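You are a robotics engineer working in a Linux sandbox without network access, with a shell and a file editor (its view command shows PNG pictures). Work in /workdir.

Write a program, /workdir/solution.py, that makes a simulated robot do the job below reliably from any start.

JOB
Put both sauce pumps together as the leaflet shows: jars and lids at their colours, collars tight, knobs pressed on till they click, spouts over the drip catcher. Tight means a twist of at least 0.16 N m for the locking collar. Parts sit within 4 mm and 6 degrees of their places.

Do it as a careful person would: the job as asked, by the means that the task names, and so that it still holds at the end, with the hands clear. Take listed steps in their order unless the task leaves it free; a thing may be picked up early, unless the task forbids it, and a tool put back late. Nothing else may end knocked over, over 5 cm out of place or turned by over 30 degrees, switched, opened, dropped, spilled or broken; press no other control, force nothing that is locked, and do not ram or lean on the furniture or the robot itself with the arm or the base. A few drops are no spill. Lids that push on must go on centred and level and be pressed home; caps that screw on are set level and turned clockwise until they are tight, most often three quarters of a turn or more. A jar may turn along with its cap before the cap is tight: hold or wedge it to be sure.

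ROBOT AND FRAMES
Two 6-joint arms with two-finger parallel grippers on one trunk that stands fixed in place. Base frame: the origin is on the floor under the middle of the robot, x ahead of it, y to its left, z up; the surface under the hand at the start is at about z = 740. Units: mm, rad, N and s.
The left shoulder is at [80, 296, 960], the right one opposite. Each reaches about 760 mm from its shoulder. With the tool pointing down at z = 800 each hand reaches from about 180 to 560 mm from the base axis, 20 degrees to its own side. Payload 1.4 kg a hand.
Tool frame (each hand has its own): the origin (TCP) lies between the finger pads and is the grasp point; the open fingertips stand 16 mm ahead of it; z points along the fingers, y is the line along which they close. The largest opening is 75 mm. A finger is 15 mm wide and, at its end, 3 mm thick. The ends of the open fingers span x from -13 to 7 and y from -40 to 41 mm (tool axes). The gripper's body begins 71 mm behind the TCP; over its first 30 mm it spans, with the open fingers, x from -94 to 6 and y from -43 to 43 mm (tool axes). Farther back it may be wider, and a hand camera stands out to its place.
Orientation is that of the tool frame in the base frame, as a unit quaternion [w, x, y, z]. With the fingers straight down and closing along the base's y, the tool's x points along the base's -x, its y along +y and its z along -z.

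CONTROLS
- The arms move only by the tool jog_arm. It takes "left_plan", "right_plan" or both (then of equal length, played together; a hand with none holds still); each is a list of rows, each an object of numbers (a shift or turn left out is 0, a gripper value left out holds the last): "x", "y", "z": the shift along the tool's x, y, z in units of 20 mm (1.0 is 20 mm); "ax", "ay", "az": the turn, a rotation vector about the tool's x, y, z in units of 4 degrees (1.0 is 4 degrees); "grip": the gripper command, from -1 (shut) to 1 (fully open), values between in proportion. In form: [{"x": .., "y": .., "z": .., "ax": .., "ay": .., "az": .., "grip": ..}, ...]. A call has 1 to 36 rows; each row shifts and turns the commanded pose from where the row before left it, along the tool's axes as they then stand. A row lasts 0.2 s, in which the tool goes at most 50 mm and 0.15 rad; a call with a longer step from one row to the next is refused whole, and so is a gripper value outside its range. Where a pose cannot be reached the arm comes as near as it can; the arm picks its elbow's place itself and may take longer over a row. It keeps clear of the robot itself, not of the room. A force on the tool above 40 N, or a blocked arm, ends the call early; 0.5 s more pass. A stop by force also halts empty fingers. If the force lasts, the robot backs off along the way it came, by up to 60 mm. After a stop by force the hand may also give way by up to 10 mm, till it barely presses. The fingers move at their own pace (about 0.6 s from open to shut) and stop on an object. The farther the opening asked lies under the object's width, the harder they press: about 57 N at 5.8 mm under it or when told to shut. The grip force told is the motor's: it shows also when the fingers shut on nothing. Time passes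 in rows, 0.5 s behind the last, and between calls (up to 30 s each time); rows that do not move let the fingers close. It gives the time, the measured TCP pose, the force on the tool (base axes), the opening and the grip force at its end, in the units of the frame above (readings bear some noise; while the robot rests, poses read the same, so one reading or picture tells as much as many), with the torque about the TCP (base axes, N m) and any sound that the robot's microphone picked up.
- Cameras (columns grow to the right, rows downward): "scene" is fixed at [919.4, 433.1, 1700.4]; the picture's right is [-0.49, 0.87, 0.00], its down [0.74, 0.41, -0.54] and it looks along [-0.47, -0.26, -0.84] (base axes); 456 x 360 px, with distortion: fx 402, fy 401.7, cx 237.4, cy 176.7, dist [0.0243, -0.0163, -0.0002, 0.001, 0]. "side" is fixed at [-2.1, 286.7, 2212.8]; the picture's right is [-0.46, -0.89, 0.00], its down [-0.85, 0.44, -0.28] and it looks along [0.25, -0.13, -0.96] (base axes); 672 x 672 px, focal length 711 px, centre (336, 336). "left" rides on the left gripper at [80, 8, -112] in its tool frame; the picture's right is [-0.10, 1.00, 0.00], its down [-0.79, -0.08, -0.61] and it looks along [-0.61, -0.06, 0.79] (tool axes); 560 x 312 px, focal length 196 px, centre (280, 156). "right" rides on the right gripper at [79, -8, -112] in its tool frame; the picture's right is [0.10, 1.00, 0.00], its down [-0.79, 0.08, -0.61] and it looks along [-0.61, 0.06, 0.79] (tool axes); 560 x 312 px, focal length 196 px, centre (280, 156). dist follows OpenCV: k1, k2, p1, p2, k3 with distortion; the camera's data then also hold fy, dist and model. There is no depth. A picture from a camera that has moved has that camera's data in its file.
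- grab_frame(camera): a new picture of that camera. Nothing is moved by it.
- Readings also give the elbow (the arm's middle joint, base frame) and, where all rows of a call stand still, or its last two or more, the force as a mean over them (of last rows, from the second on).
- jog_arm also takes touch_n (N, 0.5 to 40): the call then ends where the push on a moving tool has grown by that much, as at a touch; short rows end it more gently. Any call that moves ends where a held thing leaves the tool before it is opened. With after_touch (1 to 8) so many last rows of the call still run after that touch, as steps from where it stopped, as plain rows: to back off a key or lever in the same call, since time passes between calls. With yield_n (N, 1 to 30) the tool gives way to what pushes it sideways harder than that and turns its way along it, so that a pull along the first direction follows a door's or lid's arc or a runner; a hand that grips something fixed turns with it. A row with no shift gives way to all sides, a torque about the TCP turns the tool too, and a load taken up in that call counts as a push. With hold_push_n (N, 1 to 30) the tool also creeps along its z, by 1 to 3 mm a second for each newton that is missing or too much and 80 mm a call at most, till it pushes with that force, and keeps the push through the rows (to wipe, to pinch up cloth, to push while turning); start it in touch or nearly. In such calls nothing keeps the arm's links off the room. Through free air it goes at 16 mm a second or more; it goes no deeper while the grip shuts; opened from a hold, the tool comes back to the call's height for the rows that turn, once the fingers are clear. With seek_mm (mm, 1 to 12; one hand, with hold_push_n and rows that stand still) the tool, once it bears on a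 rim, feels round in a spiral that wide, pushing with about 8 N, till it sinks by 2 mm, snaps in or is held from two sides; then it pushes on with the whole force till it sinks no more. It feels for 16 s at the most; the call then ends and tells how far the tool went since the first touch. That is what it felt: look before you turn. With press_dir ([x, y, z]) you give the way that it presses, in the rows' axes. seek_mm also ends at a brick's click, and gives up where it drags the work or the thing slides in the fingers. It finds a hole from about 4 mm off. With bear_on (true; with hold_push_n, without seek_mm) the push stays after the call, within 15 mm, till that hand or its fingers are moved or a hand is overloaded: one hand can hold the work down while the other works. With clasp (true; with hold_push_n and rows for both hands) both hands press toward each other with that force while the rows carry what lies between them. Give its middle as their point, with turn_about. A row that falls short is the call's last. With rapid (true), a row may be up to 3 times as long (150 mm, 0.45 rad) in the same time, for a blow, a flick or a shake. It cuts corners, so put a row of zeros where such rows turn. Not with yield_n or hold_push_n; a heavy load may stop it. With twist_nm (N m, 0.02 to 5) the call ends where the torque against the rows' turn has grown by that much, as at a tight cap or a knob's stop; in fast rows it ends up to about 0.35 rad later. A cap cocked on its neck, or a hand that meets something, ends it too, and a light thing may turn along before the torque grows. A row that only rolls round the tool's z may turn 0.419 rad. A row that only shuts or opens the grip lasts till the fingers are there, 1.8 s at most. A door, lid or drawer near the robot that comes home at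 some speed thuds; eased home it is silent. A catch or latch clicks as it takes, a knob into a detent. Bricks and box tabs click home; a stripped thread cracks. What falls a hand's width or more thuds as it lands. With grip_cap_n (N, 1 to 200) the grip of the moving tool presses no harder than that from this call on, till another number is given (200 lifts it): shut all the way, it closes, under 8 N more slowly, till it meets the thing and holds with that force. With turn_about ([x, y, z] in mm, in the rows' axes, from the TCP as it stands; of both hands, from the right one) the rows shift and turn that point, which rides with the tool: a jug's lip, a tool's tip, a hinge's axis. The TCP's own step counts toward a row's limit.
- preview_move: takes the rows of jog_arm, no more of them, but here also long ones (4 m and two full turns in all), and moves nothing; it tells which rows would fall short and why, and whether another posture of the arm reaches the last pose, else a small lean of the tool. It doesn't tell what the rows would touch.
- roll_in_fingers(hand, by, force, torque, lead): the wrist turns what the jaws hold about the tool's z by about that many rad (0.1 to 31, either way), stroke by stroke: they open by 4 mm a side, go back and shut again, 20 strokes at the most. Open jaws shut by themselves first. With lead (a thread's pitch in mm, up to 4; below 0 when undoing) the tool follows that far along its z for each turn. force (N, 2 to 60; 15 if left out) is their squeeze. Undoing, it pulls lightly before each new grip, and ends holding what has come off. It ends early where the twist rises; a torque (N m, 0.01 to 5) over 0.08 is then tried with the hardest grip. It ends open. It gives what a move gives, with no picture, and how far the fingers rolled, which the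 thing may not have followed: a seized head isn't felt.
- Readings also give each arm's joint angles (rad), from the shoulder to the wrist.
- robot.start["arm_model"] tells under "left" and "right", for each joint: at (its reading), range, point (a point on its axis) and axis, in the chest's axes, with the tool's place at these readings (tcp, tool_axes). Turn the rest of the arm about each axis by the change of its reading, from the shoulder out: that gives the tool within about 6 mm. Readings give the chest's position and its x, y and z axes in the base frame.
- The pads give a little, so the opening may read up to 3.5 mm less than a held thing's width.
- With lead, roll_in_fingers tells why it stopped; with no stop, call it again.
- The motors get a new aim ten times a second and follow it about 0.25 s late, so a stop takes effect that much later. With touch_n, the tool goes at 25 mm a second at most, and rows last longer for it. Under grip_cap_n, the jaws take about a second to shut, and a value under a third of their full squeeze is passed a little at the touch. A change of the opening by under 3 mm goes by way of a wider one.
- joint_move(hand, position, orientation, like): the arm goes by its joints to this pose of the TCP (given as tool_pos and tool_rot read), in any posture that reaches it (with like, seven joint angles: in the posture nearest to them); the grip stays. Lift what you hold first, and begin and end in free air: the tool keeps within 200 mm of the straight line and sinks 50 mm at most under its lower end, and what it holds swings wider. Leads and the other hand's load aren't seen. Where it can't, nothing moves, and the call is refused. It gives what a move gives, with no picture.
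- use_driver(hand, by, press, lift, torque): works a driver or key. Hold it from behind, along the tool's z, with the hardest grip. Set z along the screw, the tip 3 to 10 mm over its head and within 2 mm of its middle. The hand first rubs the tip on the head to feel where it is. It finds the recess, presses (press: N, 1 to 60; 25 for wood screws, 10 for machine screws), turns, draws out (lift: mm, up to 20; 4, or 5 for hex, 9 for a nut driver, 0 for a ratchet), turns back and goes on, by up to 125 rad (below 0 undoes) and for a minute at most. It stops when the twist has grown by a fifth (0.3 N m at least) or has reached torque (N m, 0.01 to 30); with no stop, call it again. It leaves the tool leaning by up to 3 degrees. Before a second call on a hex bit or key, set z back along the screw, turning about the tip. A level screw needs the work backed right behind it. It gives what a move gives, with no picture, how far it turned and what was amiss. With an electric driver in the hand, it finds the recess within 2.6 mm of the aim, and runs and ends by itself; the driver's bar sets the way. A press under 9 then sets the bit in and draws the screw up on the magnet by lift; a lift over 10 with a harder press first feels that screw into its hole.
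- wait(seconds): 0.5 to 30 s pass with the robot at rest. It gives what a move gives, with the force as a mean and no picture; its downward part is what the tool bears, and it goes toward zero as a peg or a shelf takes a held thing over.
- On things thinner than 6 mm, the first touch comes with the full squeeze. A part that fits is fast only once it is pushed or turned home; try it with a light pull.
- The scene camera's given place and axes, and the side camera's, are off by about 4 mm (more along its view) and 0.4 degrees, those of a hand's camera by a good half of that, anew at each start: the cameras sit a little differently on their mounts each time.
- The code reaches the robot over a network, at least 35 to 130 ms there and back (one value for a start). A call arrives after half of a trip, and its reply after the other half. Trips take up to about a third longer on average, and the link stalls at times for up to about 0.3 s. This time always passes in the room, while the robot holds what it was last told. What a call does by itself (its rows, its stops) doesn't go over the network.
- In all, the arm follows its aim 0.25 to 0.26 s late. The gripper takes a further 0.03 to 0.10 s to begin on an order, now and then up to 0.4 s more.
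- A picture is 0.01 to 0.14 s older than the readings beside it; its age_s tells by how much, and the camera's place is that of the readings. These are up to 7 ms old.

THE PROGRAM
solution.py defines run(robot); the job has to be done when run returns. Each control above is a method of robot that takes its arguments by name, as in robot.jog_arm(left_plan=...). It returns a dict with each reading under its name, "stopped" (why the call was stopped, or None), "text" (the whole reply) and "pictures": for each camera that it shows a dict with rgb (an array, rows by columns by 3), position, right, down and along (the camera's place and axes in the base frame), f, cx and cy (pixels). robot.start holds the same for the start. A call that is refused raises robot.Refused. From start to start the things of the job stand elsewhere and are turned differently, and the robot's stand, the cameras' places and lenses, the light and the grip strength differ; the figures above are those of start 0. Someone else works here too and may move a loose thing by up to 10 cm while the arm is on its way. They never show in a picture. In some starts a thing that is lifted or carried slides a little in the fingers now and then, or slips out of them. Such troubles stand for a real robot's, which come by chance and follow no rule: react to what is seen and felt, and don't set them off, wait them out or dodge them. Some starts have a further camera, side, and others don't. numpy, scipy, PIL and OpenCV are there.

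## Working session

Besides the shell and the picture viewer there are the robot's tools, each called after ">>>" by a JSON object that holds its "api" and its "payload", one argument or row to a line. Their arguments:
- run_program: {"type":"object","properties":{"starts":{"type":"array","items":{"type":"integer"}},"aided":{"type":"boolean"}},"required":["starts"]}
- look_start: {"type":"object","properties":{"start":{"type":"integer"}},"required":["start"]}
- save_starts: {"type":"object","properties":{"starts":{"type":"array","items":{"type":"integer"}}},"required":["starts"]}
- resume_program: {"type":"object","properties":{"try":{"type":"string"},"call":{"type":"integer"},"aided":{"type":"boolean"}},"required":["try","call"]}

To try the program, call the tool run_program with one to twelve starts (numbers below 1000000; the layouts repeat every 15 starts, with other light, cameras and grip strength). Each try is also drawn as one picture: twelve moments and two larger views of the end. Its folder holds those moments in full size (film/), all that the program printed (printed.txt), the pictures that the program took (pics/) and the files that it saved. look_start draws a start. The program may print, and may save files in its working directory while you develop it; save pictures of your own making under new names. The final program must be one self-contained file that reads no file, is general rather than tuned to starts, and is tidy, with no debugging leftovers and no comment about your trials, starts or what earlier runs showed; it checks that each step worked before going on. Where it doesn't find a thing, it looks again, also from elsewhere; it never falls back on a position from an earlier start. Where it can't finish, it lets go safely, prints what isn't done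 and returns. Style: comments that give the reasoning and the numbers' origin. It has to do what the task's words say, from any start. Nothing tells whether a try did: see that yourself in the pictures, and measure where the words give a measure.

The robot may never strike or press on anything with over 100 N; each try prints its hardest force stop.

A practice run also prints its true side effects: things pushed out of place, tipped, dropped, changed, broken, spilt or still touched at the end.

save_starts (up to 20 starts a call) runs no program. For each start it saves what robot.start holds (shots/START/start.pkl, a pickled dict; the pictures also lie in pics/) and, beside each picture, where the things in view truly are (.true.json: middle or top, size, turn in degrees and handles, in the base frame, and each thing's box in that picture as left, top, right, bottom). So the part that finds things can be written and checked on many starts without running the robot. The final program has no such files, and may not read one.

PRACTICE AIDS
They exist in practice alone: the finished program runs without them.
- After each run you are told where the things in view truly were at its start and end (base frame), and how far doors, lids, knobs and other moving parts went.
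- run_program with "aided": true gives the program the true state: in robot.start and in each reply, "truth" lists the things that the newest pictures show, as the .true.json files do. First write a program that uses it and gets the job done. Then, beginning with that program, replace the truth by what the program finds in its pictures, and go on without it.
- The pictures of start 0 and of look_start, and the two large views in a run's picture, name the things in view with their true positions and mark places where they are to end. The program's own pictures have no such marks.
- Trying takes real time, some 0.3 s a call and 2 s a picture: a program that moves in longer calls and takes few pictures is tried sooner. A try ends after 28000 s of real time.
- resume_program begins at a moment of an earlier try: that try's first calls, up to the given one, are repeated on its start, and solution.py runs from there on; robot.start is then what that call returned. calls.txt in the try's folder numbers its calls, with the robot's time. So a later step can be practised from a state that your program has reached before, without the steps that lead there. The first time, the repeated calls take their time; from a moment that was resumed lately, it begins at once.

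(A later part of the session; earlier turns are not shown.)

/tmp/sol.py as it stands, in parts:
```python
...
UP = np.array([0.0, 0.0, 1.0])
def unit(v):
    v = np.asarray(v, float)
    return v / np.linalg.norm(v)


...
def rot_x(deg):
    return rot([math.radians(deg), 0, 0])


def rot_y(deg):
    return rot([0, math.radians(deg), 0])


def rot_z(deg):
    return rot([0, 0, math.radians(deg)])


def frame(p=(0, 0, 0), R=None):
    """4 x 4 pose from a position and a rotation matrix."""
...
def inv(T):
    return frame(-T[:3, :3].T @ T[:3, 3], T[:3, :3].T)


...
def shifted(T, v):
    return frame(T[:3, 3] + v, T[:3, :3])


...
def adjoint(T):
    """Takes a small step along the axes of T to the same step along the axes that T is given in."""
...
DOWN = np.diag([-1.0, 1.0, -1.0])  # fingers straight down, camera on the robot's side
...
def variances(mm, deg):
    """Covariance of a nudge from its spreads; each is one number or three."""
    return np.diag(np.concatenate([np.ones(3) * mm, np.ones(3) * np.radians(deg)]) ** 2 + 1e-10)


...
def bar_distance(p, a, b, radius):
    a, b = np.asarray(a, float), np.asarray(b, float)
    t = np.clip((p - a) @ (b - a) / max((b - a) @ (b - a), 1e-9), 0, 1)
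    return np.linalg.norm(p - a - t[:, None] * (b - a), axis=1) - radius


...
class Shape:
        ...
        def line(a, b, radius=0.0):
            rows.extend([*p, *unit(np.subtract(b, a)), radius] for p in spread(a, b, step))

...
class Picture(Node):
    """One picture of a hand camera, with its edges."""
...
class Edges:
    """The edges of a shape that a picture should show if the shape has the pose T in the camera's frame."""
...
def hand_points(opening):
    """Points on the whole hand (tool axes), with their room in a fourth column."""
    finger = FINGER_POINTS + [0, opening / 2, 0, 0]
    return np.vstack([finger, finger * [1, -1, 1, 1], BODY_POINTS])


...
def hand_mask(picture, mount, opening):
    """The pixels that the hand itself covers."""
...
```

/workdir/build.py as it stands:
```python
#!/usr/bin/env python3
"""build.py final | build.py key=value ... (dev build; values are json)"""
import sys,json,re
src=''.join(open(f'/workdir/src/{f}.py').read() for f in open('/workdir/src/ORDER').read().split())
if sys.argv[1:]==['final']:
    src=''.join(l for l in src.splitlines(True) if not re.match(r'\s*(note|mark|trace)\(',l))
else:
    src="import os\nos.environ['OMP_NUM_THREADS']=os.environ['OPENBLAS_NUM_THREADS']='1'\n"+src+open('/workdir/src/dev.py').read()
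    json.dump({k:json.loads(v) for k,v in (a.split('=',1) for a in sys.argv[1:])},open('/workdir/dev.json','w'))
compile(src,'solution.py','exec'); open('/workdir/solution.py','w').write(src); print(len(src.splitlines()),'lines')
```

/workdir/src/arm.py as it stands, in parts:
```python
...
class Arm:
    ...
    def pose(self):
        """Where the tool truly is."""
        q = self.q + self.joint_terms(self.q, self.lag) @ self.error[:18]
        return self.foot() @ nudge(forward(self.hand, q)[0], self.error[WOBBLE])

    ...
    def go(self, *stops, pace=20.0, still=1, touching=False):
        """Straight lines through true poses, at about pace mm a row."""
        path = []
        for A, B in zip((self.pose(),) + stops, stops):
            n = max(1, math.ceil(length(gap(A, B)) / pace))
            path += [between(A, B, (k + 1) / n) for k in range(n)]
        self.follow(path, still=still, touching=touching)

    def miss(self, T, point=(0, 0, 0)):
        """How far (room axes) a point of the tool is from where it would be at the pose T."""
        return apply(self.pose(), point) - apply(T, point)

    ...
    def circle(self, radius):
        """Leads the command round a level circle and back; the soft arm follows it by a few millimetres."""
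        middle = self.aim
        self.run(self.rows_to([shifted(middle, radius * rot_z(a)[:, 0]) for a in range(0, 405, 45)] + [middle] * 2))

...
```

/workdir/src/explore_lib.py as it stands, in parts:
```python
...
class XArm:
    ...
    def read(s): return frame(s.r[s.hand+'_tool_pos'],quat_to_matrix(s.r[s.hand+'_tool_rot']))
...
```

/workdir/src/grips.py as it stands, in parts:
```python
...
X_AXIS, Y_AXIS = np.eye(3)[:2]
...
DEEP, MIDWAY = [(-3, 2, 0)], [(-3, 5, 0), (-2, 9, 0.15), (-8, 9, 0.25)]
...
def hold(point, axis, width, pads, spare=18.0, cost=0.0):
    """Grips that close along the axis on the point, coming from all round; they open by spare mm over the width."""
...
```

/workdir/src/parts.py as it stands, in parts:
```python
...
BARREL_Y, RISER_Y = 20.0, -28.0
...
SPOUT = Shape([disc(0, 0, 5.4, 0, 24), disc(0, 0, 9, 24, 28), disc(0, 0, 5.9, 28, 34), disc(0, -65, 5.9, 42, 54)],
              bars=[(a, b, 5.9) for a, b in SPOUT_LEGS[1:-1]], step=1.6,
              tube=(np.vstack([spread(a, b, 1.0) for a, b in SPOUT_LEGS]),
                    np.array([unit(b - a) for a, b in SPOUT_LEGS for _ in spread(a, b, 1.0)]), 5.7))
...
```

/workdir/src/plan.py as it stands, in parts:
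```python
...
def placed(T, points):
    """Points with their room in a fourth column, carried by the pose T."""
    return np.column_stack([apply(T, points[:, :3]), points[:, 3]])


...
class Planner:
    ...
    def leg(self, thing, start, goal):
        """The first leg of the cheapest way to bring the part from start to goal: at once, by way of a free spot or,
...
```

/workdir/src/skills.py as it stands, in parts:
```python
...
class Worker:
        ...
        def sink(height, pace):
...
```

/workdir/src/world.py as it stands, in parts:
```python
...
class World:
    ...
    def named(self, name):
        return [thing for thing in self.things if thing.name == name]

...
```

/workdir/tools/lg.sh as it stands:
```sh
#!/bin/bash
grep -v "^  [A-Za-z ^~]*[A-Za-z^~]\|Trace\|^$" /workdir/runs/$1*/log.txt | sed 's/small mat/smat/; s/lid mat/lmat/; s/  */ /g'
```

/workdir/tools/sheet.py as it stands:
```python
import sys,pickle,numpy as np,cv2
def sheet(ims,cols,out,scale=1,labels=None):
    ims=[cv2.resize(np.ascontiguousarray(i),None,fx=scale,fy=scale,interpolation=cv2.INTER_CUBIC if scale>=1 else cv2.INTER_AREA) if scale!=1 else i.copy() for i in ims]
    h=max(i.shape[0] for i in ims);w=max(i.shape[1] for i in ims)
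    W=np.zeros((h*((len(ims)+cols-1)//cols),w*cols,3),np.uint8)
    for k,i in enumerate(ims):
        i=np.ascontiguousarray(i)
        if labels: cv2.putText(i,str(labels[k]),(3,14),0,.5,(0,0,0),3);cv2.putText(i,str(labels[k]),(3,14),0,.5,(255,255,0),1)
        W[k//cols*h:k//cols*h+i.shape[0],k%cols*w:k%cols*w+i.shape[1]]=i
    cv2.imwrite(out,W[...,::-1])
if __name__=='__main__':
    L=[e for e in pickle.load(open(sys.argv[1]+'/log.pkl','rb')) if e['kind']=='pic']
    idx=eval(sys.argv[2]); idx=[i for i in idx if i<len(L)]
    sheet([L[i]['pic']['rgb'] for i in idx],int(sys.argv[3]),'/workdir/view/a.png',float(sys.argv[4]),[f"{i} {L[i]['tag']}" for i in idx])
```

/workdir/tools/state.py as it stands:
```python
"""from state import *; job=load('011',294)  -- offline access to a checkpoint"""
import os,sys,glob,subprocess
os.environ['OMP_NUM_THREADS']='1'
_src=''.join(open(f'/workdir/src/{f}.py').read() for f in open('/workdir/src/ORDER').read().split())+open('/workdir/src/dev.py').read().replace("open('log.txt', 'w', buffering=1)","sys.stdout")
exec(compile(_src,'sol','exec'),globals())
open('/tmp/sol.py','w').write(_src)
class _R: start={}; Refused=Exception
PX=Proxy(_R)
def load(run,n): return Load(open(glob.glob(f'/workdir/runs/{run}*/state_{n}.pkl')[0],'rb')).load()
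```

```bash
cd /workdir; tools/lg.sh 022 | cut -c1-220 | tail -80
```

```text
 604 987 LEG spout [ 547.4 -233.8 752. ] right False True 4.60 10.80
 607 998 fit smat:0.52/189/s2.5 spout:0.47/342/s0.6
 607 998 change [-0.8 0.2 0.5][-0.8 -0.1 0.4]
 608 1000 at [2.1 1.6 6.3]
 609 1000 fit smat:0.48/176/s1.6 spout:0.45/334/s1.3
 609 1000 seen [2. 2.2 6.9]
 613 1004 settled [2.4 1. 4.6]
 614 1006 width 9.90 10.80 58.70
 616 1007 fit smat:0.54/177/s1.7 spout:0.46/323/s1.4
 616 1007 in hand [-1.8 -0.2 -4.1][-1.2 1. 0.7]
 618 1010 fit smat:0.74/211/s1.6 spout:0.54/320/s0.8
 621 1017 fit smat:0.60/412/s2.2 spout:0.59/191/s1.7
 621 1017 change [-2. 2.2 0.5][ 1.7 1. -2. ]
 622 1019 at [ 0.9 -0.1 -3.5]
 623 1019 fit smat:0.60/422/s1.1 spout:0.38/204/s1.1!
 623 1019 seen [ 0.8 -0.2 -3.9]
 624 1020 settled [-0.8 -0.4 -0.5]
 625 1021 width 10.60 11.80 59.40
 629 1027 fit smat:0.62/403/s1.4 spout:0.58/125/s1.8
 629 1027 in hand [-1. 0.6 -0.5][-2.3 0.2 -1.3]
 631 1032 fit lmat:0.66/377/s2.0 stand:0.80/270/s1.7 body:0.64/13/s0.7! red jar:0.46/24/s1.4 red lid:0.71/137/s1.6 spout:0.45/71/s2.1 plunger:0.00/0! collar:0.64/32/s1.4 knob:0.51/28/s0.7
 633 1035 fit lmat:0.67/322/s1.2 stand:0.81/217/s1.0 body:0.73/34/s0.1 red jar:0.61/47/s2.6 red lid:0.78/116/s0.7 spout:0.48/74/s0.8 plunger:0.00/0! collar:0.67/45/s0.3 knob:0.61/21/s0.7
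 636 1039 over [1.3 0.6 5.3]
 637 1040 sank 15 [ 3.4 -2.1 4.2] [-0.5 0.4 3.9]
 638 1042 sank -4 [19.4 -7.7 19.3] [-1.7 1. 7.2]
 639 1045 circled [22.5 -8.7 18.9] [-1.8 0.7 7.4]
 640 1048 circled [24.9 -9.3 19.1] [ 0.5 -0.8 5.5]
 641 1050 circled [ 26.2 -11.8 19.3] [ 1.9 -2.1 3.9]
 644 1053 fit lmat:0.68/321/s1.2 stand:0.79/238/s0.5 body:0.73/28/s0.4 red jar:0.61/28/s0.4 red lid:0.76/103/s3.3 spout:0.54/74/s1.4 plunger:0.00/0! collar:0.60/50/s0.3 knob:0.49/29/s0.7
 645 1055 over [-0.3 0.5 4.1]
 646 1057 sank 15 [ 3.6 -1.3 2. ] [1.2 0.3 1.7]
 647 1058 sank -4 [18.1 -9.2 18.3] [-1.2 -0.3 7.6]
 648 1061 circled [ 21.8 -11.1 17.7] [-1.4 -0.2 6.1]
 649 1064 circled [ 23.4 -12.5 18. ] [ 0.2 -1.8 7.1]
 650 1067 circled [ 25.2 -14.2 17.9] [ 1.7 -1.3 5.6]
 653 1070 fit lmat:0.68/317/s1.7 stand:0.81/195/s0.5 body:0.76/33/s0.2 red jar:0.69/49/s2.1 red lid:0.69/122/s1.4 spout:0.44/78/s0.2 plunger:0.00/0! collar:0.66/56/s0.6 knob:0.60/22/s0.3
 653 1070 over [-0.5 0.4 4.3]
 654 1072 sank 15 [ 3.4 -1.9 3.2] [-0.4 1.8 2.2]
 655 1073 sank -4 [18.2 -7.5 18.5] [-1.3 0.2 7.8]
 656 1076 circled [21.5 -9.4 18.2] [-2.4 -2. 5.8]
 657 1079 circled [24.3 -9.4 18.1] [ 0.6 -1.5 4.6]
 658 1082 circled [ 25.2 -11.3 18.6] [ 1.5 -1.8 5.2]
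 661 1085 fit lmat:0.62/318/s2.3 stand:0.81/210/s1.3 body:0.70/29/s0.2 red jar:0.72/50/s0.7 red lid:0.73/131/s1.4 spout:0.41/78/s0.3 plunger:0.00/0! collar:0.65/54/s0.5 knob:0.60/23/s0.3
 662 1086 over [-0.6 0.2 3.3]
 663 1088 sank 15 [ 1.4 -1.9 2.9] [-0.5 0.6 2.4]
 664 1090 sank -4 [17.5 -7. 18.2] [-0.6 1.3 7.3]
 665 1092 circled [21.2 -8.8 17.7] [-1. -0.5 5.4]
 666 1095 circled [23.9 -9.2 18. ] [ 1.4 -1.7 4.9]
 667 1098 circled [ 24.7 -10.5 18.2] [ 1. -1.3 3.9]
 670 1101 fit lmat:0.69/316/s0.9 stand:0.82/190/s1.5 body:0.75/32/s0.6 red jar:0.73/50/s0.5 red lid:0.77/105/s0.8 spout:0.44/78/s0.2 plunger:0.00/0! collar:0.66/58/s0.4 knob:0.58/21/s0.3
 670 1101 over [-0.1 0.5 4.9]
 671 1103 sank 15 [ 3. -0.8 2.6] [0.2 0.9 1.9]
 672 1105 sank -4 [16.7 -8.1 18. ] [-3.2 0.5 7.6]
 673 1108 circled [22.3 -9.9 18.1] [-0.3 -1.9 5.7]
 674 1110 circled [24.5 -9.8 18.2] [-0.1 -2.4 4.3]
 675 1113 circled [ 26.4 -11.1 18.3] [ 1.9 -0.4 3.7]
 676 1115 TROUBLE the spout would not go in
 676 1115 MARK 17 cpu 11
 679 1126 down [ 1.5 -1.8 0.8]
 682 1128 fit smat:0.39/80/s1.0! spout:0.22/182/s1.5!
 682 1128 TROUBLE the spout was lost from sight
 682 1128 MARK 17 cpu 14
ValueError: operands could not be broadcast together with shapes (4,) (5,) 
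 695 1146 END cpu 14 MB 137
```

```bash
cd /workdir; python3 tools/looks.py 022 "[607,609,616,618,621,623,629,631,633,644,653,682]" 3 1.2 "[0,0,560,312]"
```

```text
(no output)
```

View /workdir/view/a.png

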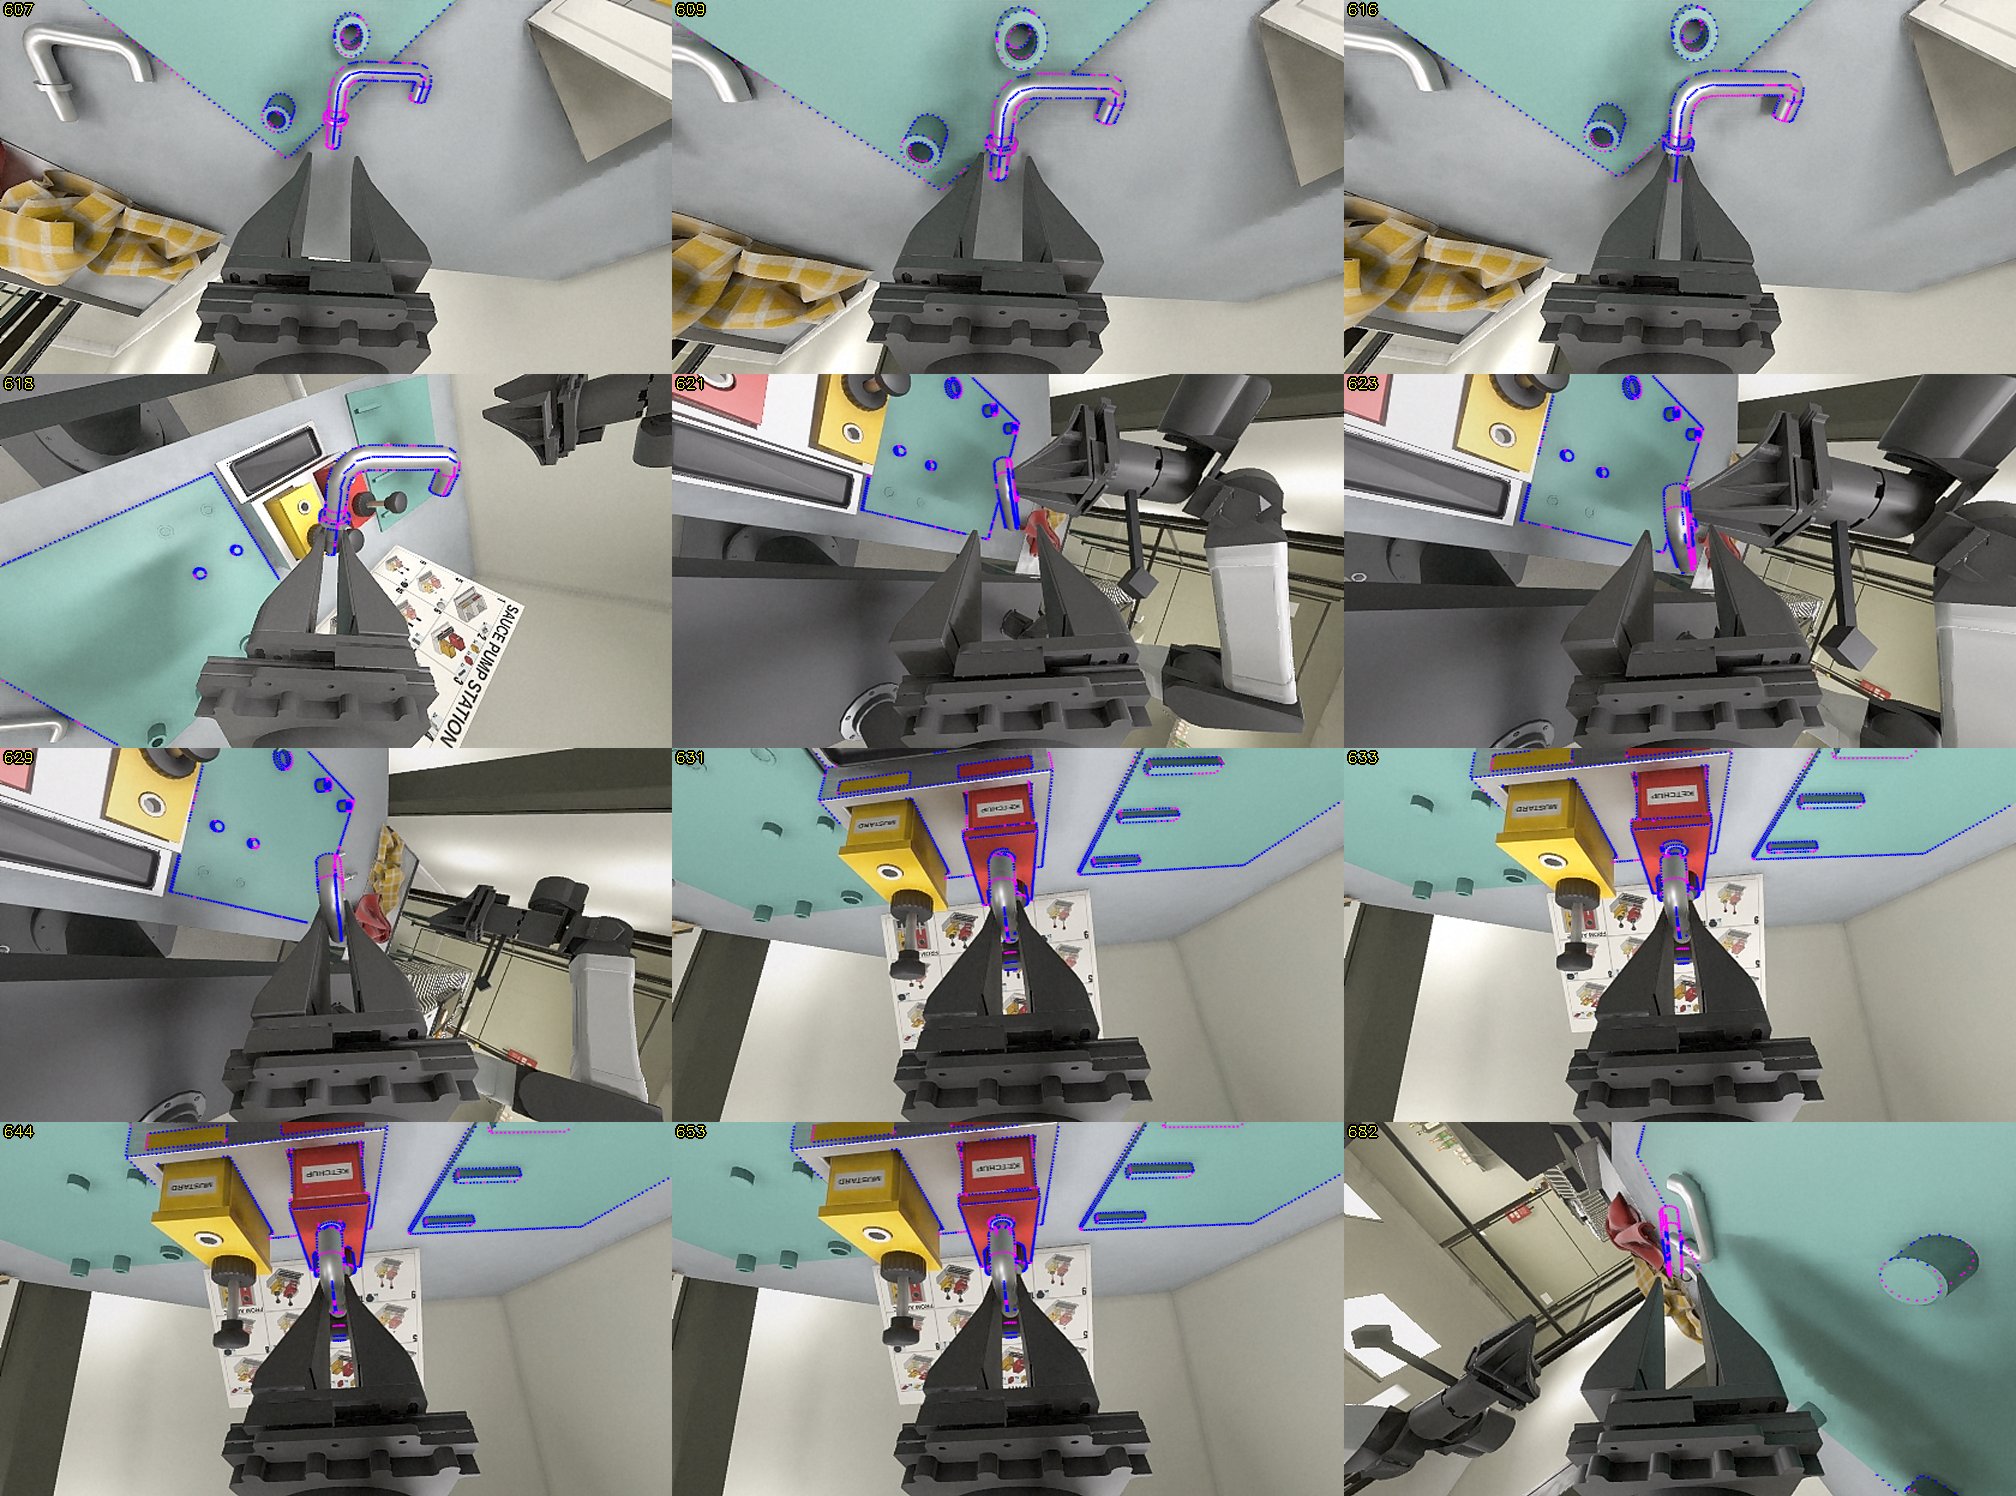

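```bash
cd /workdir; python3 tools/looks.py 022 "[629,631,633,653]" 4 4.5 "[230,60,330,210]"; cp view/a.png view/b.png; python3 tools/looks.py 022 "[629,631,633,653]" 4 4.5 "[230,60,330,210]" raw; python3 -c "
import cv2,numpy as np
cv2.imwrite('/workdir/view/a.png',np.vstack([cv2.imread('/workdir/view/a.png'),cv2.imread('/workdir/view/b.png')]))"
```

```text
(no output)
```

View /workdir/view/a.png

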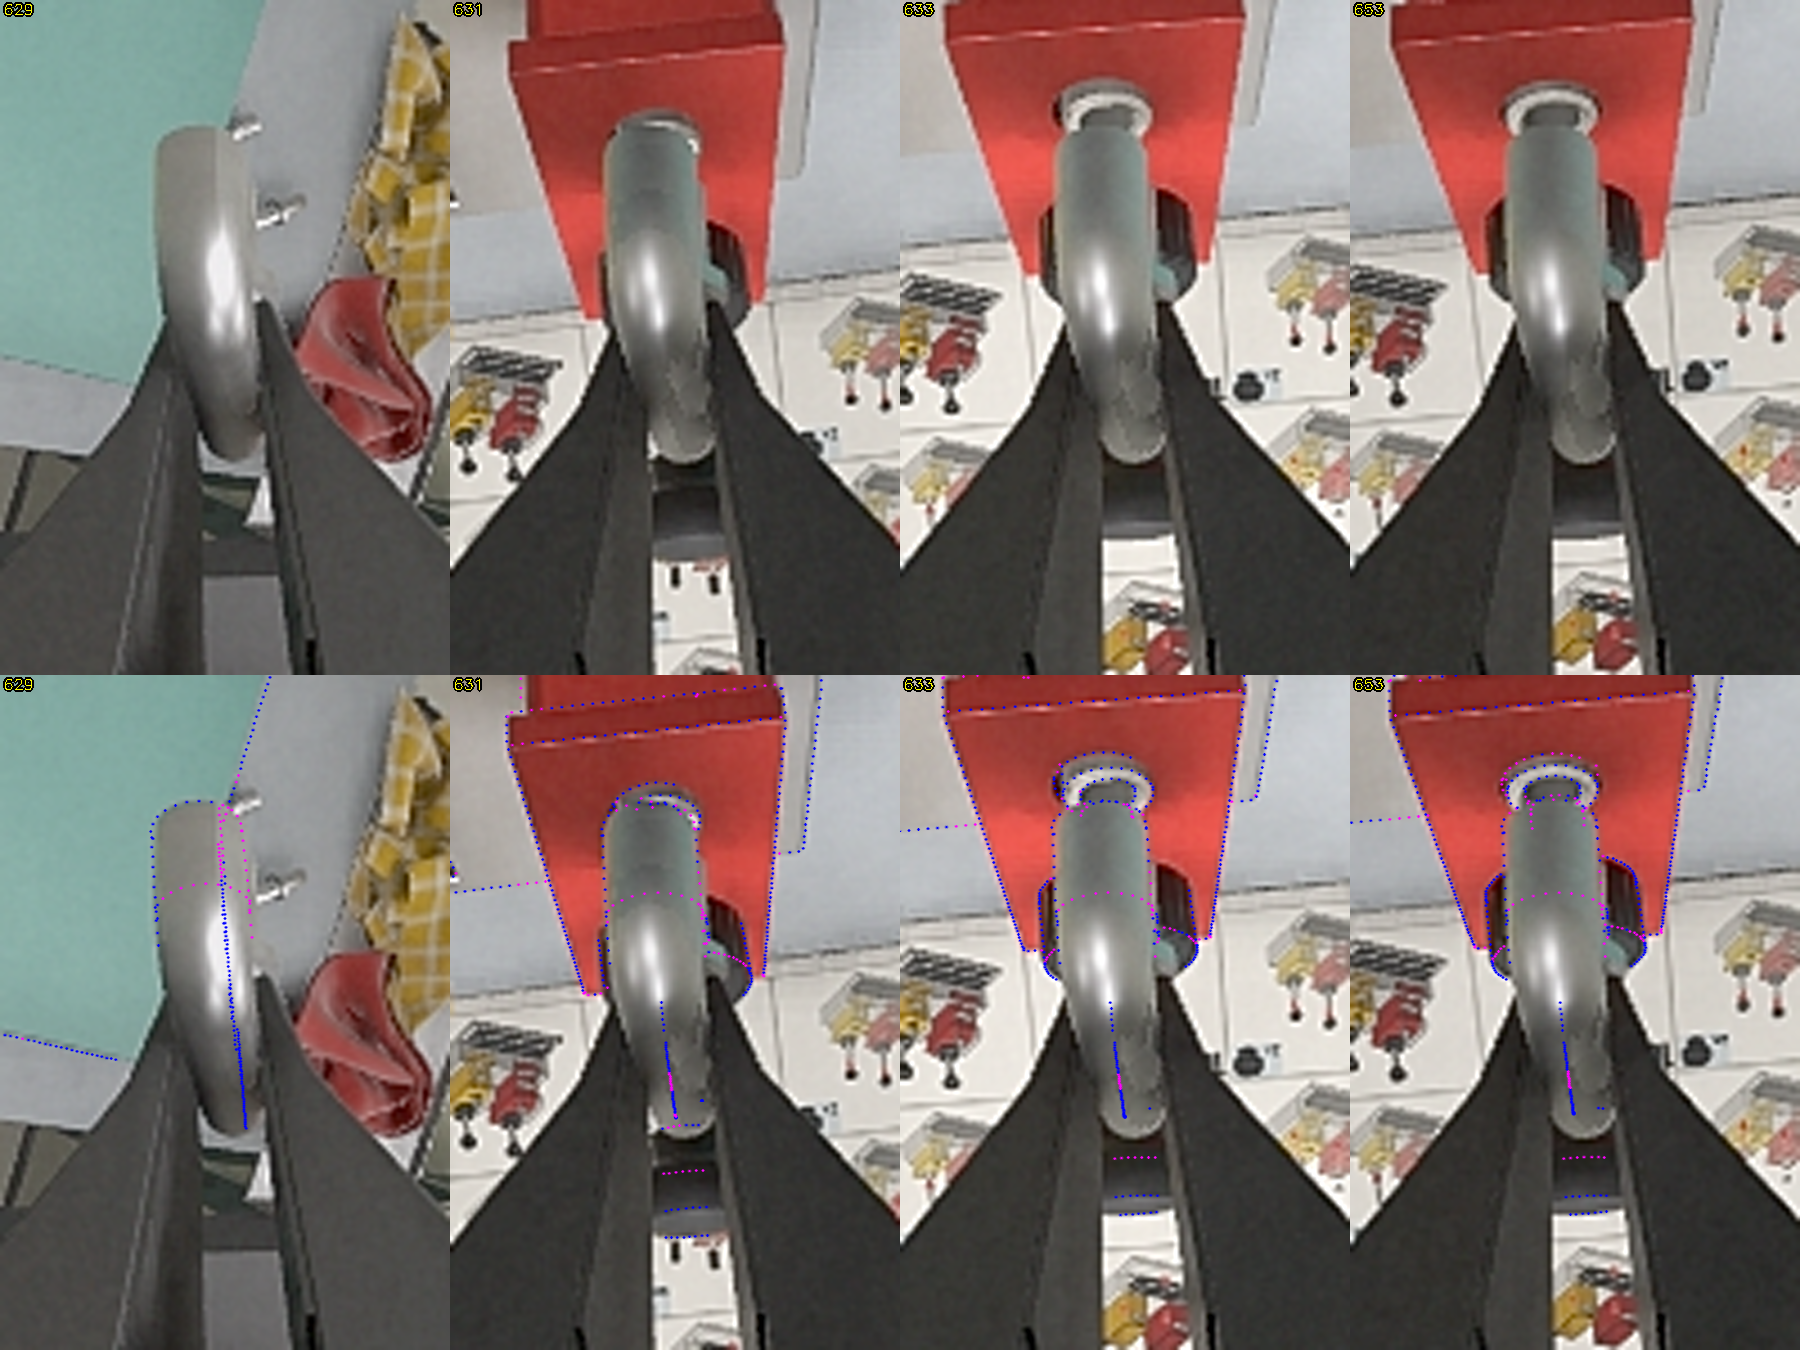

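```bash
cd /workdir/tools; cat > sp1.py <<'EOF'
from state import *
job=load('021',604); w=job.world; arm=w.arms['left']
D=pickle.load(open('/workdir/runs/022_start6/looks/633.pkl','rb'))
pic=Picture(dict(rgb=D['rgb'],f=196,cx=280,cy=156,position=[0,0,0],right=[1,0,0],down=[0,1,0],along=[0,0,1]))
pic.covered=hand_mask(pic,arm.mount.T,11)
body=[t for t in w.named('body') if t.parent.name=='red jar'][0]
seat=body.T@frame((0,RISER_Y,68.3))
for gy in (-25,-33,-41,-47):
  for th in (-8,0,8,16,25,33):
    out=[]
    for ph in (-41,-33,-25,-16,0,16,25,33,41):
        R=rot_y(ph)@rot_x(th)@np.array([[0,-1,0],[-1,0,0],[0,0,-1.]]).T
        T=frame((0,gy,62),R)@frame((3,0,-5))
        C=inv(arm.mount.T)@inv(T)
        e=Edges(pic,SPOUT,C,most=9999)
        wt=e.weight*min(0.4,40/e.weight.sum())/0.25*0.5
        H=(e.across.T*wt)@e.across
        A=adjoint(T); P0=A@variances([3,0.6,3],[2,4,3])@A.T
        P=np.linalg.inv(H+np.linalg.inv(P0)); s=np.sqrt(np.diag(P))
        room=job.planner.room(placed(seat@T,hand_points(20)),[])[0]
        out.append(f'{s[0]:.1f}/{s[1]:.1f} n{(e.p[:,2]<30).sum():2d} r{room:3.0f}')
    print(gy,f'{th:3d}',' | '.join(out))
EOF
python3 sp1.py
```

```text
-25  -8 0.5/0.5 n73 r -8 | 0.5/0.6 n58 r -7 | 0.4/0.6 n39 r -8 | 0.5/0.7 n12 r -8 | 1.7/1.5 n 0 r -5 | 1.7/1.4 n 0 r -6 | 0.6/0.7 n11 r -8 | 0.5/0.6 n24 r -7 | 0.5/0.5 n40 r-10
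-25   0 0.5/0.7 n90 r -1 | 0.4/0.7 n75 r -4 | 0.4/0.7 n56 r -3 | 0.4/0.7 n27 r -2 | 1.6/1.5 n 0 r -4 | 1.0/1.0 n 4 r -2 | 0.4/0.7 n22 r -3 | 0.4/0.7 n39 r -4 | 0.4/0.6 n56 r -9
-25   8 0.5/0.8 n101 r  9 | 0.4/0.8 n86 r  6 | 0.4/0.8 n72 r  5 | 0.3/0.8 n46 r  6 | 0.6/1.3 n 5 r  5 | 0.4/0.9 n14 r  6 | 0.3/0.8 n39 r  5 | 0.4/0.8 n60 r -2 | 0.4/0.8 n75 r-11
-25  16 0.5/0.9 n102 r 19 | 0.4/0.9 n93 r 17 | 0.4/1.0 n81 r 15 | 0.3/1.0 n62 r 15 | 0.4/1.3 n13 r 15 | 0.4/1.0 n24 r 15 | 0.3/0.9 n58 r 14 | 0.3/0.9 n79 r  1 | 0.4/0.9 n90 r-12
-25  25 0.4/1.0 n106 r 20 | 0.4/1.0 n102 r 21 | 0.3/1.1 n94 r 21 | 0.3/1.1 n82 r 23 | 0.3/1.2 n27 r 26 | 0.3/1.2 n36 r 23 | 0.3/1.1 n74 r 21 | 0.3/1.1 n91 r 10 | 0.4/1.0 n101 r -1
-25  33 0.4/1.1 n106 r 20 | 0.4/1.1 n106 r 20 | 0.3/1.2 n105 r 21 | 0.3/1.1 n83 r 22 | 0.3/1.3 n41 r 25 | 0.3/1.3 n39 r 22 | 0.3/1.2 n54 r 21 | 0.3/1.1 n83 r 20 | 0.3/1.1 n105 r 11
-33  -8 0.5/0.6 n45 r -6 | 0.5/0.6 n33 r -7 | 0.5/0.7 n22 r -7 | 1.0/0.9 n 5 r -6 | 1.6/1.6 n 0 r -6 | 2.0/1.5 n 0 r -6 | 2.3/1.4 n 0 r -7 | 0.6/0.7 n12 r -7 | 0.6/0.6 n22 r-10
-33   0 0.5/0.7 n63 r  3 | 0.5/0.7 n52 r  1 | 0.4/0.8 n35 r -1 | 0.5/0.9 n14 r -1 | 2.0/1.6 n 0 r  2 | 2.1/1.6 n 0 r -1 | 0.6/0.8 n12 r -1 | 0.5/0.8 n23 r -3 | 0.5/0.7 n29 r -9
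-33   8 0.5/0.8 n89 r 13 | 0.5/0.9 n75 r 11 | 0.4/0.9 n55 r 10 | 0.4/1.0 n25 r  9 | 2.0/1.8 n 0 r 10 | 0.6/1.1 n 8 r  9 | 0.4/0.9 n23 r  8 | 0.4/0.9 n37 r -3 | 0.4/0.8 n43 r-10
-33  16 0.5/1.0 n101 r 23 | 0.4/1.0 n86 r 22 | 0.4/1.1 n75 r 20 | 0.3/1.1 n48 r 19 | 0.5/1.5 n 8 r 20 | 0.4/1.2 n14 r 19 | 0.3/1.1 n37 r 15 | 0.4/1.0 n53 r  2 | 0.4/1.0 n66 r -7
-33  25 0.5/1.2 n106 r 23 | 0.4/1.2 n97 r 23 | 0.4/1.2 n82 r 24 | 0.3/1.2 n70 r 25 | 0.4/1.4 n17 r 28 | 0.3/1.3 n25 r 25 | 0.3/1.2 n59 r 24 | 0.3/1.2 n80 r 15 | 0.4/1.2 n91 r  6
-33  33 0.4/1.2 n106 r 22 | 0.4/1.3 n104 r 22 | 0.3/1.3 n96 r 23 | 0.3/1.2 n65 r 24 | 0.3/1.5 n33 r 27 | 0.3/1.5 n33 r 24 | 0.3/1.3 n54 r 23 | 0.3/1.2 n68 r 22 | 0.3/1.2 n94 r 18
-41  -8 0.6/0.7 n27 r -4 | 0.6/0.7 n21 r -8 | 0.7/0.8 n10 r -7 | 2.0/1.6 n 0 r -7 | 1.9/1.7 n 0 r -6 | 2.5/1.6 n 0 r -7 | 2.8/1.5 n 0 r -7 | 2.0/1.3 n 1 r -7 | 0.8/0.8 n 9 r -9
-41   0 0.5/0.8 n43 r  5 | 0.5/0.8 n30 r  3 | 0.5/0.9 n21 r  5 | 0.6/1.0 n 8 r  6 | 1.8/1.8 n 0 r  3 | 2.5/1.7 n 0 r  6 | 1.4/1.3 n 3 r  5 | 0.6/0.9 n12 r -3 | 0.6/0.8 n20 r -9
-41   8 0.5/0.9 n63 r 17 | 0.5/1.0 n49 r 15 | 0.5/1.1 n36 r 16 | 0.5/1.2 n16 r 15 | 1.9/1.9 n 0 r 15 | 1.8/1.9 n 0 r 15 | 0.5/1.1 n13 r 10 | 0.5/1.0 n23 r -0 | 0.5/1.0 n29 r-10
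-41  16 0.5/1.1 n92 r 25 | 0.5/1.1 n75 r 25 | 0.4/1.2 n57 r 26 | 0.4/1.3 n32 r 25 | 1.2/1.8 n 2 r 26 | 0.6/1.4 n10 r 25 | 0.4/1.2 n24 r 18 | 0.4/1.2 n33 r  6 | 0.4/1.1 n45 r -0
-41  25 0.5/1.3 n104 r 25 | 0.4/1.3 n89 r 26 | 0.4/1.3 n77 r 27 | 0.3/1.3 n52 r 28 | 0.4/1.7 n11 r 30 | 0.4/1.5 n14 r 28 | 0.3/1.4 n41 r 27 | 0.3/1.3 n58 r 20 | 0.4/1.2 n70 r 13
-41  33 0.4/1.4 n106 r 25 | 0.4/1.4 n98 r 26 | 0.4/1.4 n84 r 26 | 0.3/1.4 n57 r 28 | 0.4/1.7 n21 r 30 | 0.3/1.6 n24 r 28 | 0.3/1.5 n44 r 26 | 0.3/1.3 n62 r 26 | 0.3/1.3 n88 r 25
-47  -8 0.6/0.8 n22 r -5 | 0.7/0.8 n12 r -7 | 1.4/1.2 n 3 r -7 | 1.9/1.7 n 0 r -7 | 2.3/1.8 n 0 r -6 | 3.0/1.7 n 0 r -7 | 3.2/1.6 n 0 r -7 | 3.3/1.6 n 0 r -7 | 3.4/1.6 n 0 r-10
-47   0 0.6/0.9 n30 r  6 | 0.6/0.9 n23 r  4 | 0.6/1.0 n15 r  5 | 1.6/1.8 n 0 r  6 | 1.8/1.9 n 0 r  4 | 1.7/1.8 n 0 r  6 | 2.7/1.8 n 0 r  5 | 1.0/1.2 n 5 r -2 | 0.6/0.9 n13 r -9
-47   8 0.6/1.0 n45 r 19 | 0.5/1.1 n38 r 17 | 0.5/1.2 n26 r 16 | 0.6/1.3 n12 r 17 | 1.6/2.1 n 0 r 16 | 1.4/1.9 n 0 r 17 | 0.7/1.3 n 8 r 12 | 0.5/1.1 n19 r  3 | 0.5/1.1 n24 r -4
-47  16 0.5/1.2 n75 r 27 | 0.5/1.3 n59 r 28 | 0.4/1.3 n43 r 29 | 0.4/1.4 n21 r 29 | 1.7/2.2 n 0 r 28 | 1.0/1.9 n 2 r 29 | 0.5/1.4 n18 r 21 | 0.4/1.3 n27 r 11 | 0.5/1.2 n32 r  6
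-47  25 0.5/1.4 n100 r 27 | 0.4/1.4 n86 r 28 | 0.4/1.4 n70 r 29 | 0.3/1.5 n47 r 30 | 0.5/1.9 n 9 r 30 | 0.4/1.7 n12 r 30 | 0.4/1.6 n20 r 29 | 0.4/1.4 n42 r 25 | 0.4/1.3 n51 r 19
-47  33 0.4/1.4 n106 r 28 | 0.4/1.4 n95 r 29 | 0.3/1.4 n79 r 30 | 0.3/1.5 n54 r 30 | 0.4/1.7 n18 r 30 | 0.4/1.7 n18 r 30 | 0.3/1.5 n38 r 29 | 0.3/1.4 n55 r 29 | 0.3/1.4 n79 r 28
```

```bash
cd /workdir; python3 tools/looks.py 022 "[609,616,618]" 3 4.5 "[255,45,395,165]"; cp view/a.png view/b.png; python3 tools/looks.py 022 "[609,616,618]" 3 4.5 "[255,45,395,165]" raw; python3 -c "
import cv2,numpy as np
cv2.imwrite('/workdir/view/a.png',np.vstack([cv2.imread('/workdir/view/a.png'),cv2.imread('/workdir/view/b.png')]))"
```

```text
(no output)
```

View /workdir/view/a.png

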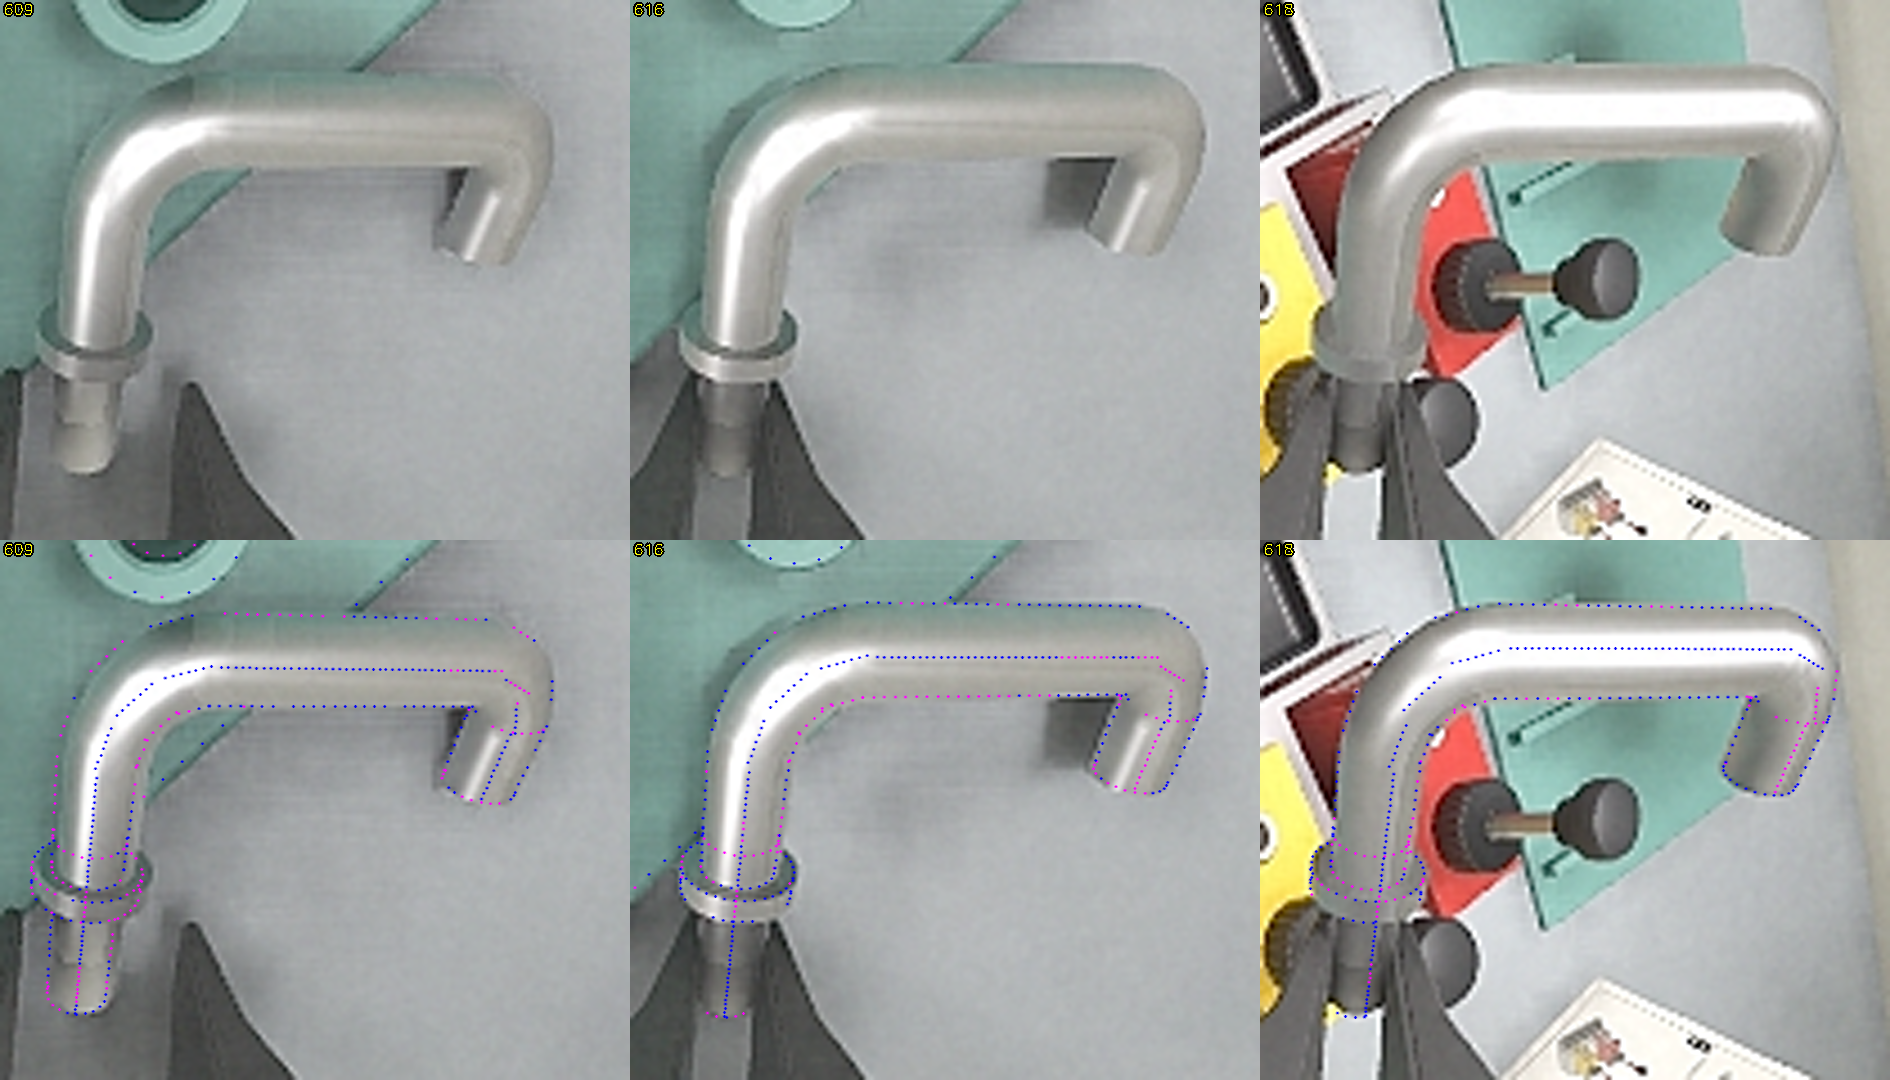

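```bash
cd /workdir; cat > tools/sub.py <<'EOF'
def sub(f,a,b,n=1):
    p=f'/workdir/src/{f}.py'; s=open(p).read(); assert s.count(a)>=1,(f,a); assert n==0 or s.count(a)==1,('many',f,a); open(p,'w').write(s.replace(a,b))
EOF
cd tools; python3 - <<'EOF'
from sub import sub
sub('grips',"""        # A spout lies on its side, and leans by 5 degrees on its flange. It is put in from above by its top tube, with
        # the hand leaning so that the camera sees the inlet from under the nozzle.
""","""        # A spout lies on its side, and leans by 5 degrees on its flange. It is put in from above by its top tube, with
        # the hand leaning away from the knob, and to one side so that the nozzle does not hide the inlet from the camera.
""")
sub('grips',"""                       [(T, *rest, cost + 2 * (T[1, 0] > 0) + 6 * (T[1, 2] - 0.7) ** 2)
                        for T, *rest, cost in hold((0, -33, 62), X_AXIS, 11.8, DEEP, 24) if T[2, 2] < -0.7])}""",
"""                       [(frame((0, -26, 62), rot_y(side) @ rot_x(back) @ rot_z(90) @ DOWN) @ frame((3, 0, -4)), 11.8, 34, 0)
                        for side in (-25, 25) for back in (10, 17, 25, 33)])}""")
sub('view',"self.slack = 0.15 * self.width","self.slack = 0.04 * self.width ** 2  # from close by the outline is the better guide")
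sub('shape',"""        for a, b, r in self.bars:
            if (a != b).any():
                line(a, b, r)
""","""        rows = [row for row in rows if row[6] or all(bar_distance(np.array([row[:3]]), *bar)[0] > 0.05 for bar in self.bars)]
        for a, b, r in self.bars:
            if (a != b).any():
                line(a, b, r)
""")
sub('arm','''    def circle(self, radius):
        """Leads the command round a level circle and back; the soft arm follows it by a few millimetres."""
        middle = self.aim
''','''    def circle(self, radius, shift):
        """Shifts the command and leads it round a level circle; the soft arm follows it by a few millimetres."""
        middle = shifted(self.aim, shift)
''')
sub('skills',"arm.circle(wide)","arm.circle(wide, -0.8 * miss(height) * [1, 1, 0])")
sub('skills',"""            return shifted(seat.parent.T @ seat.local @ leg.last_turn, UP * height) @ inv(thing.T)
""","""            return shifted(seat.parent.T @ seat.local @ leg.last_turn, UP * height + bias) @ inv(thing.T)
""")
sub('skills',"""        thing = leg.thing

        def tool(height):""","""        thing, bias = leg.thing, np.zeros(3)

        def tool(height):""")
sub('skills',"""        for _ in range(5):
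            arm.go(tool(seat.entry + 5), pace=5)
""","""        # A picture tells least along the line of sight, so further tries are made a little nearer and farther.
        for farther in (0, 2, -2, 4, -4):
            bias = farther * unit((arm.pose() @ arm.mount.T)[:3, 2] * [1, 1, 0])
            arm.go(tool(seat.entry + 5), pace=5)
""")
sub('skills',"""            if sink(max(seat.entry - 9, -4), 3) and (seat.entry < 9 or sink(-4, 7)):
""","""            heights = sorted({max(seat.entry - depth, -4) for depth in (9, 18, 999)}, reverse=True)
            if all(sink(height, pace) for height, pace in zip(heights, (3, 5, 7))):
""")
sub('skills',"PARKED = (20, 270, 980, 0)","PARKED = (20, 270, 980, 0, 0)")
EOF
cd ..; ./build.py stop=19 resume='["021_start6",604]'
```

```text
2498 lines
```

>>> {"api": "resume_program", "payload": {
  "try": "021_start6",
  "call": 604,
  "aided": true
}}

```text
start 6: the program ran to its end; ended at 1106 s after 82 calls; force stops 0; side effects: none; picture: runs/023_start6/film.png
truly, at the start (base frame, mm): pump stand middle [402.0, 169.0, 766.0], turned -90.0 degrees; drip catcher middle [261.0, 534.0, 757.0], turned -95.0 degrees; red sauce jar middle [358.0, 491.0, 790.0], turned -95.0 degrees; pump body middle [486.0, 604.0, 800.0], turned -23.0 degrees; red jar lid middle [291.0, 371.0, 764.0], turned -95.0 degrees; valve ball middle [491.0, -247.0, 755.0], turned -66.0 degrees; pump spring middle [451.0, -105.0, 770.0], turned 59.0 degrees; pump plunger middle [500.0, -5.0, 792.0], turned -90.0 degrees; pump spout middle [561.0, -181.0, 752.0], turned -167.0 degrees; yellow sauce jar middle [365.0, 583.0, 790.0], turned -95.0 degrees; pump body middle [497.0, 485.0, 800.0], turned 167.0 degrees; yellow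 jar lid middle [434.0, 360.0, 764.0], turned -95.0 degrees; valve ball middle [426.0, -11.0, 755.0], turned -84.0 degrees; pump spring middle [212.0, -165.0, 762.0], turned -80.0 degrees; pump plunger middle [500.0, -75.0, 792.0], turned -90.0 degrees; pump spout middle [406.0, -314.0, 748.0], turned -55.0 degrees
truly, at the end (base frame, mm): pump stand middle [327.0, 135.0, 766.0], turned -89.0 degrees; drip catcher middle [267.0, 133.0, 756.0], turned -89.0 degrees; red sauce jar middle [357.0, 186.0, 790.0], turned 90.0 degrees; pump body middle [358.0, 185.0, 804.0], turned -90.0 degrees; red jar lid middle [357.0, 185.0, 837.0], turned -90.0 degrees; pump plunger middle [380.0, 85.0, 867.0], turned 130.0 degrees; pump spout middle [297.0, 185.0, 853.0], turned -89.0 degrees; yellow sauce jar middle [360.0, 86.0, 790.0], turned 90.0 degrees; pump body middle [361.0, 85.0, 804.0], turned -90.0 degrees; yellow jar lid middle [360.0, 84.0, 837.0], turned -90.0 degrees; pump plunger middle [378.0, 185.0, 867.0], turned -72.0 degrees; pump spout middle [300.0, 83.0, 853.0], turned -87.0 degrees; locking collar middle [378.0, 185.0, 852.0], turned 139.0 degrees; pump knob middle [380.0, 85.0, 913.0], turned 30.0 degrees; locking collar middle [381.0, 85.0, 852.0], turned -174.0 degrees; pump knob middle [378.0, 185.0, 913.0], turned 135.0 degrees
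```

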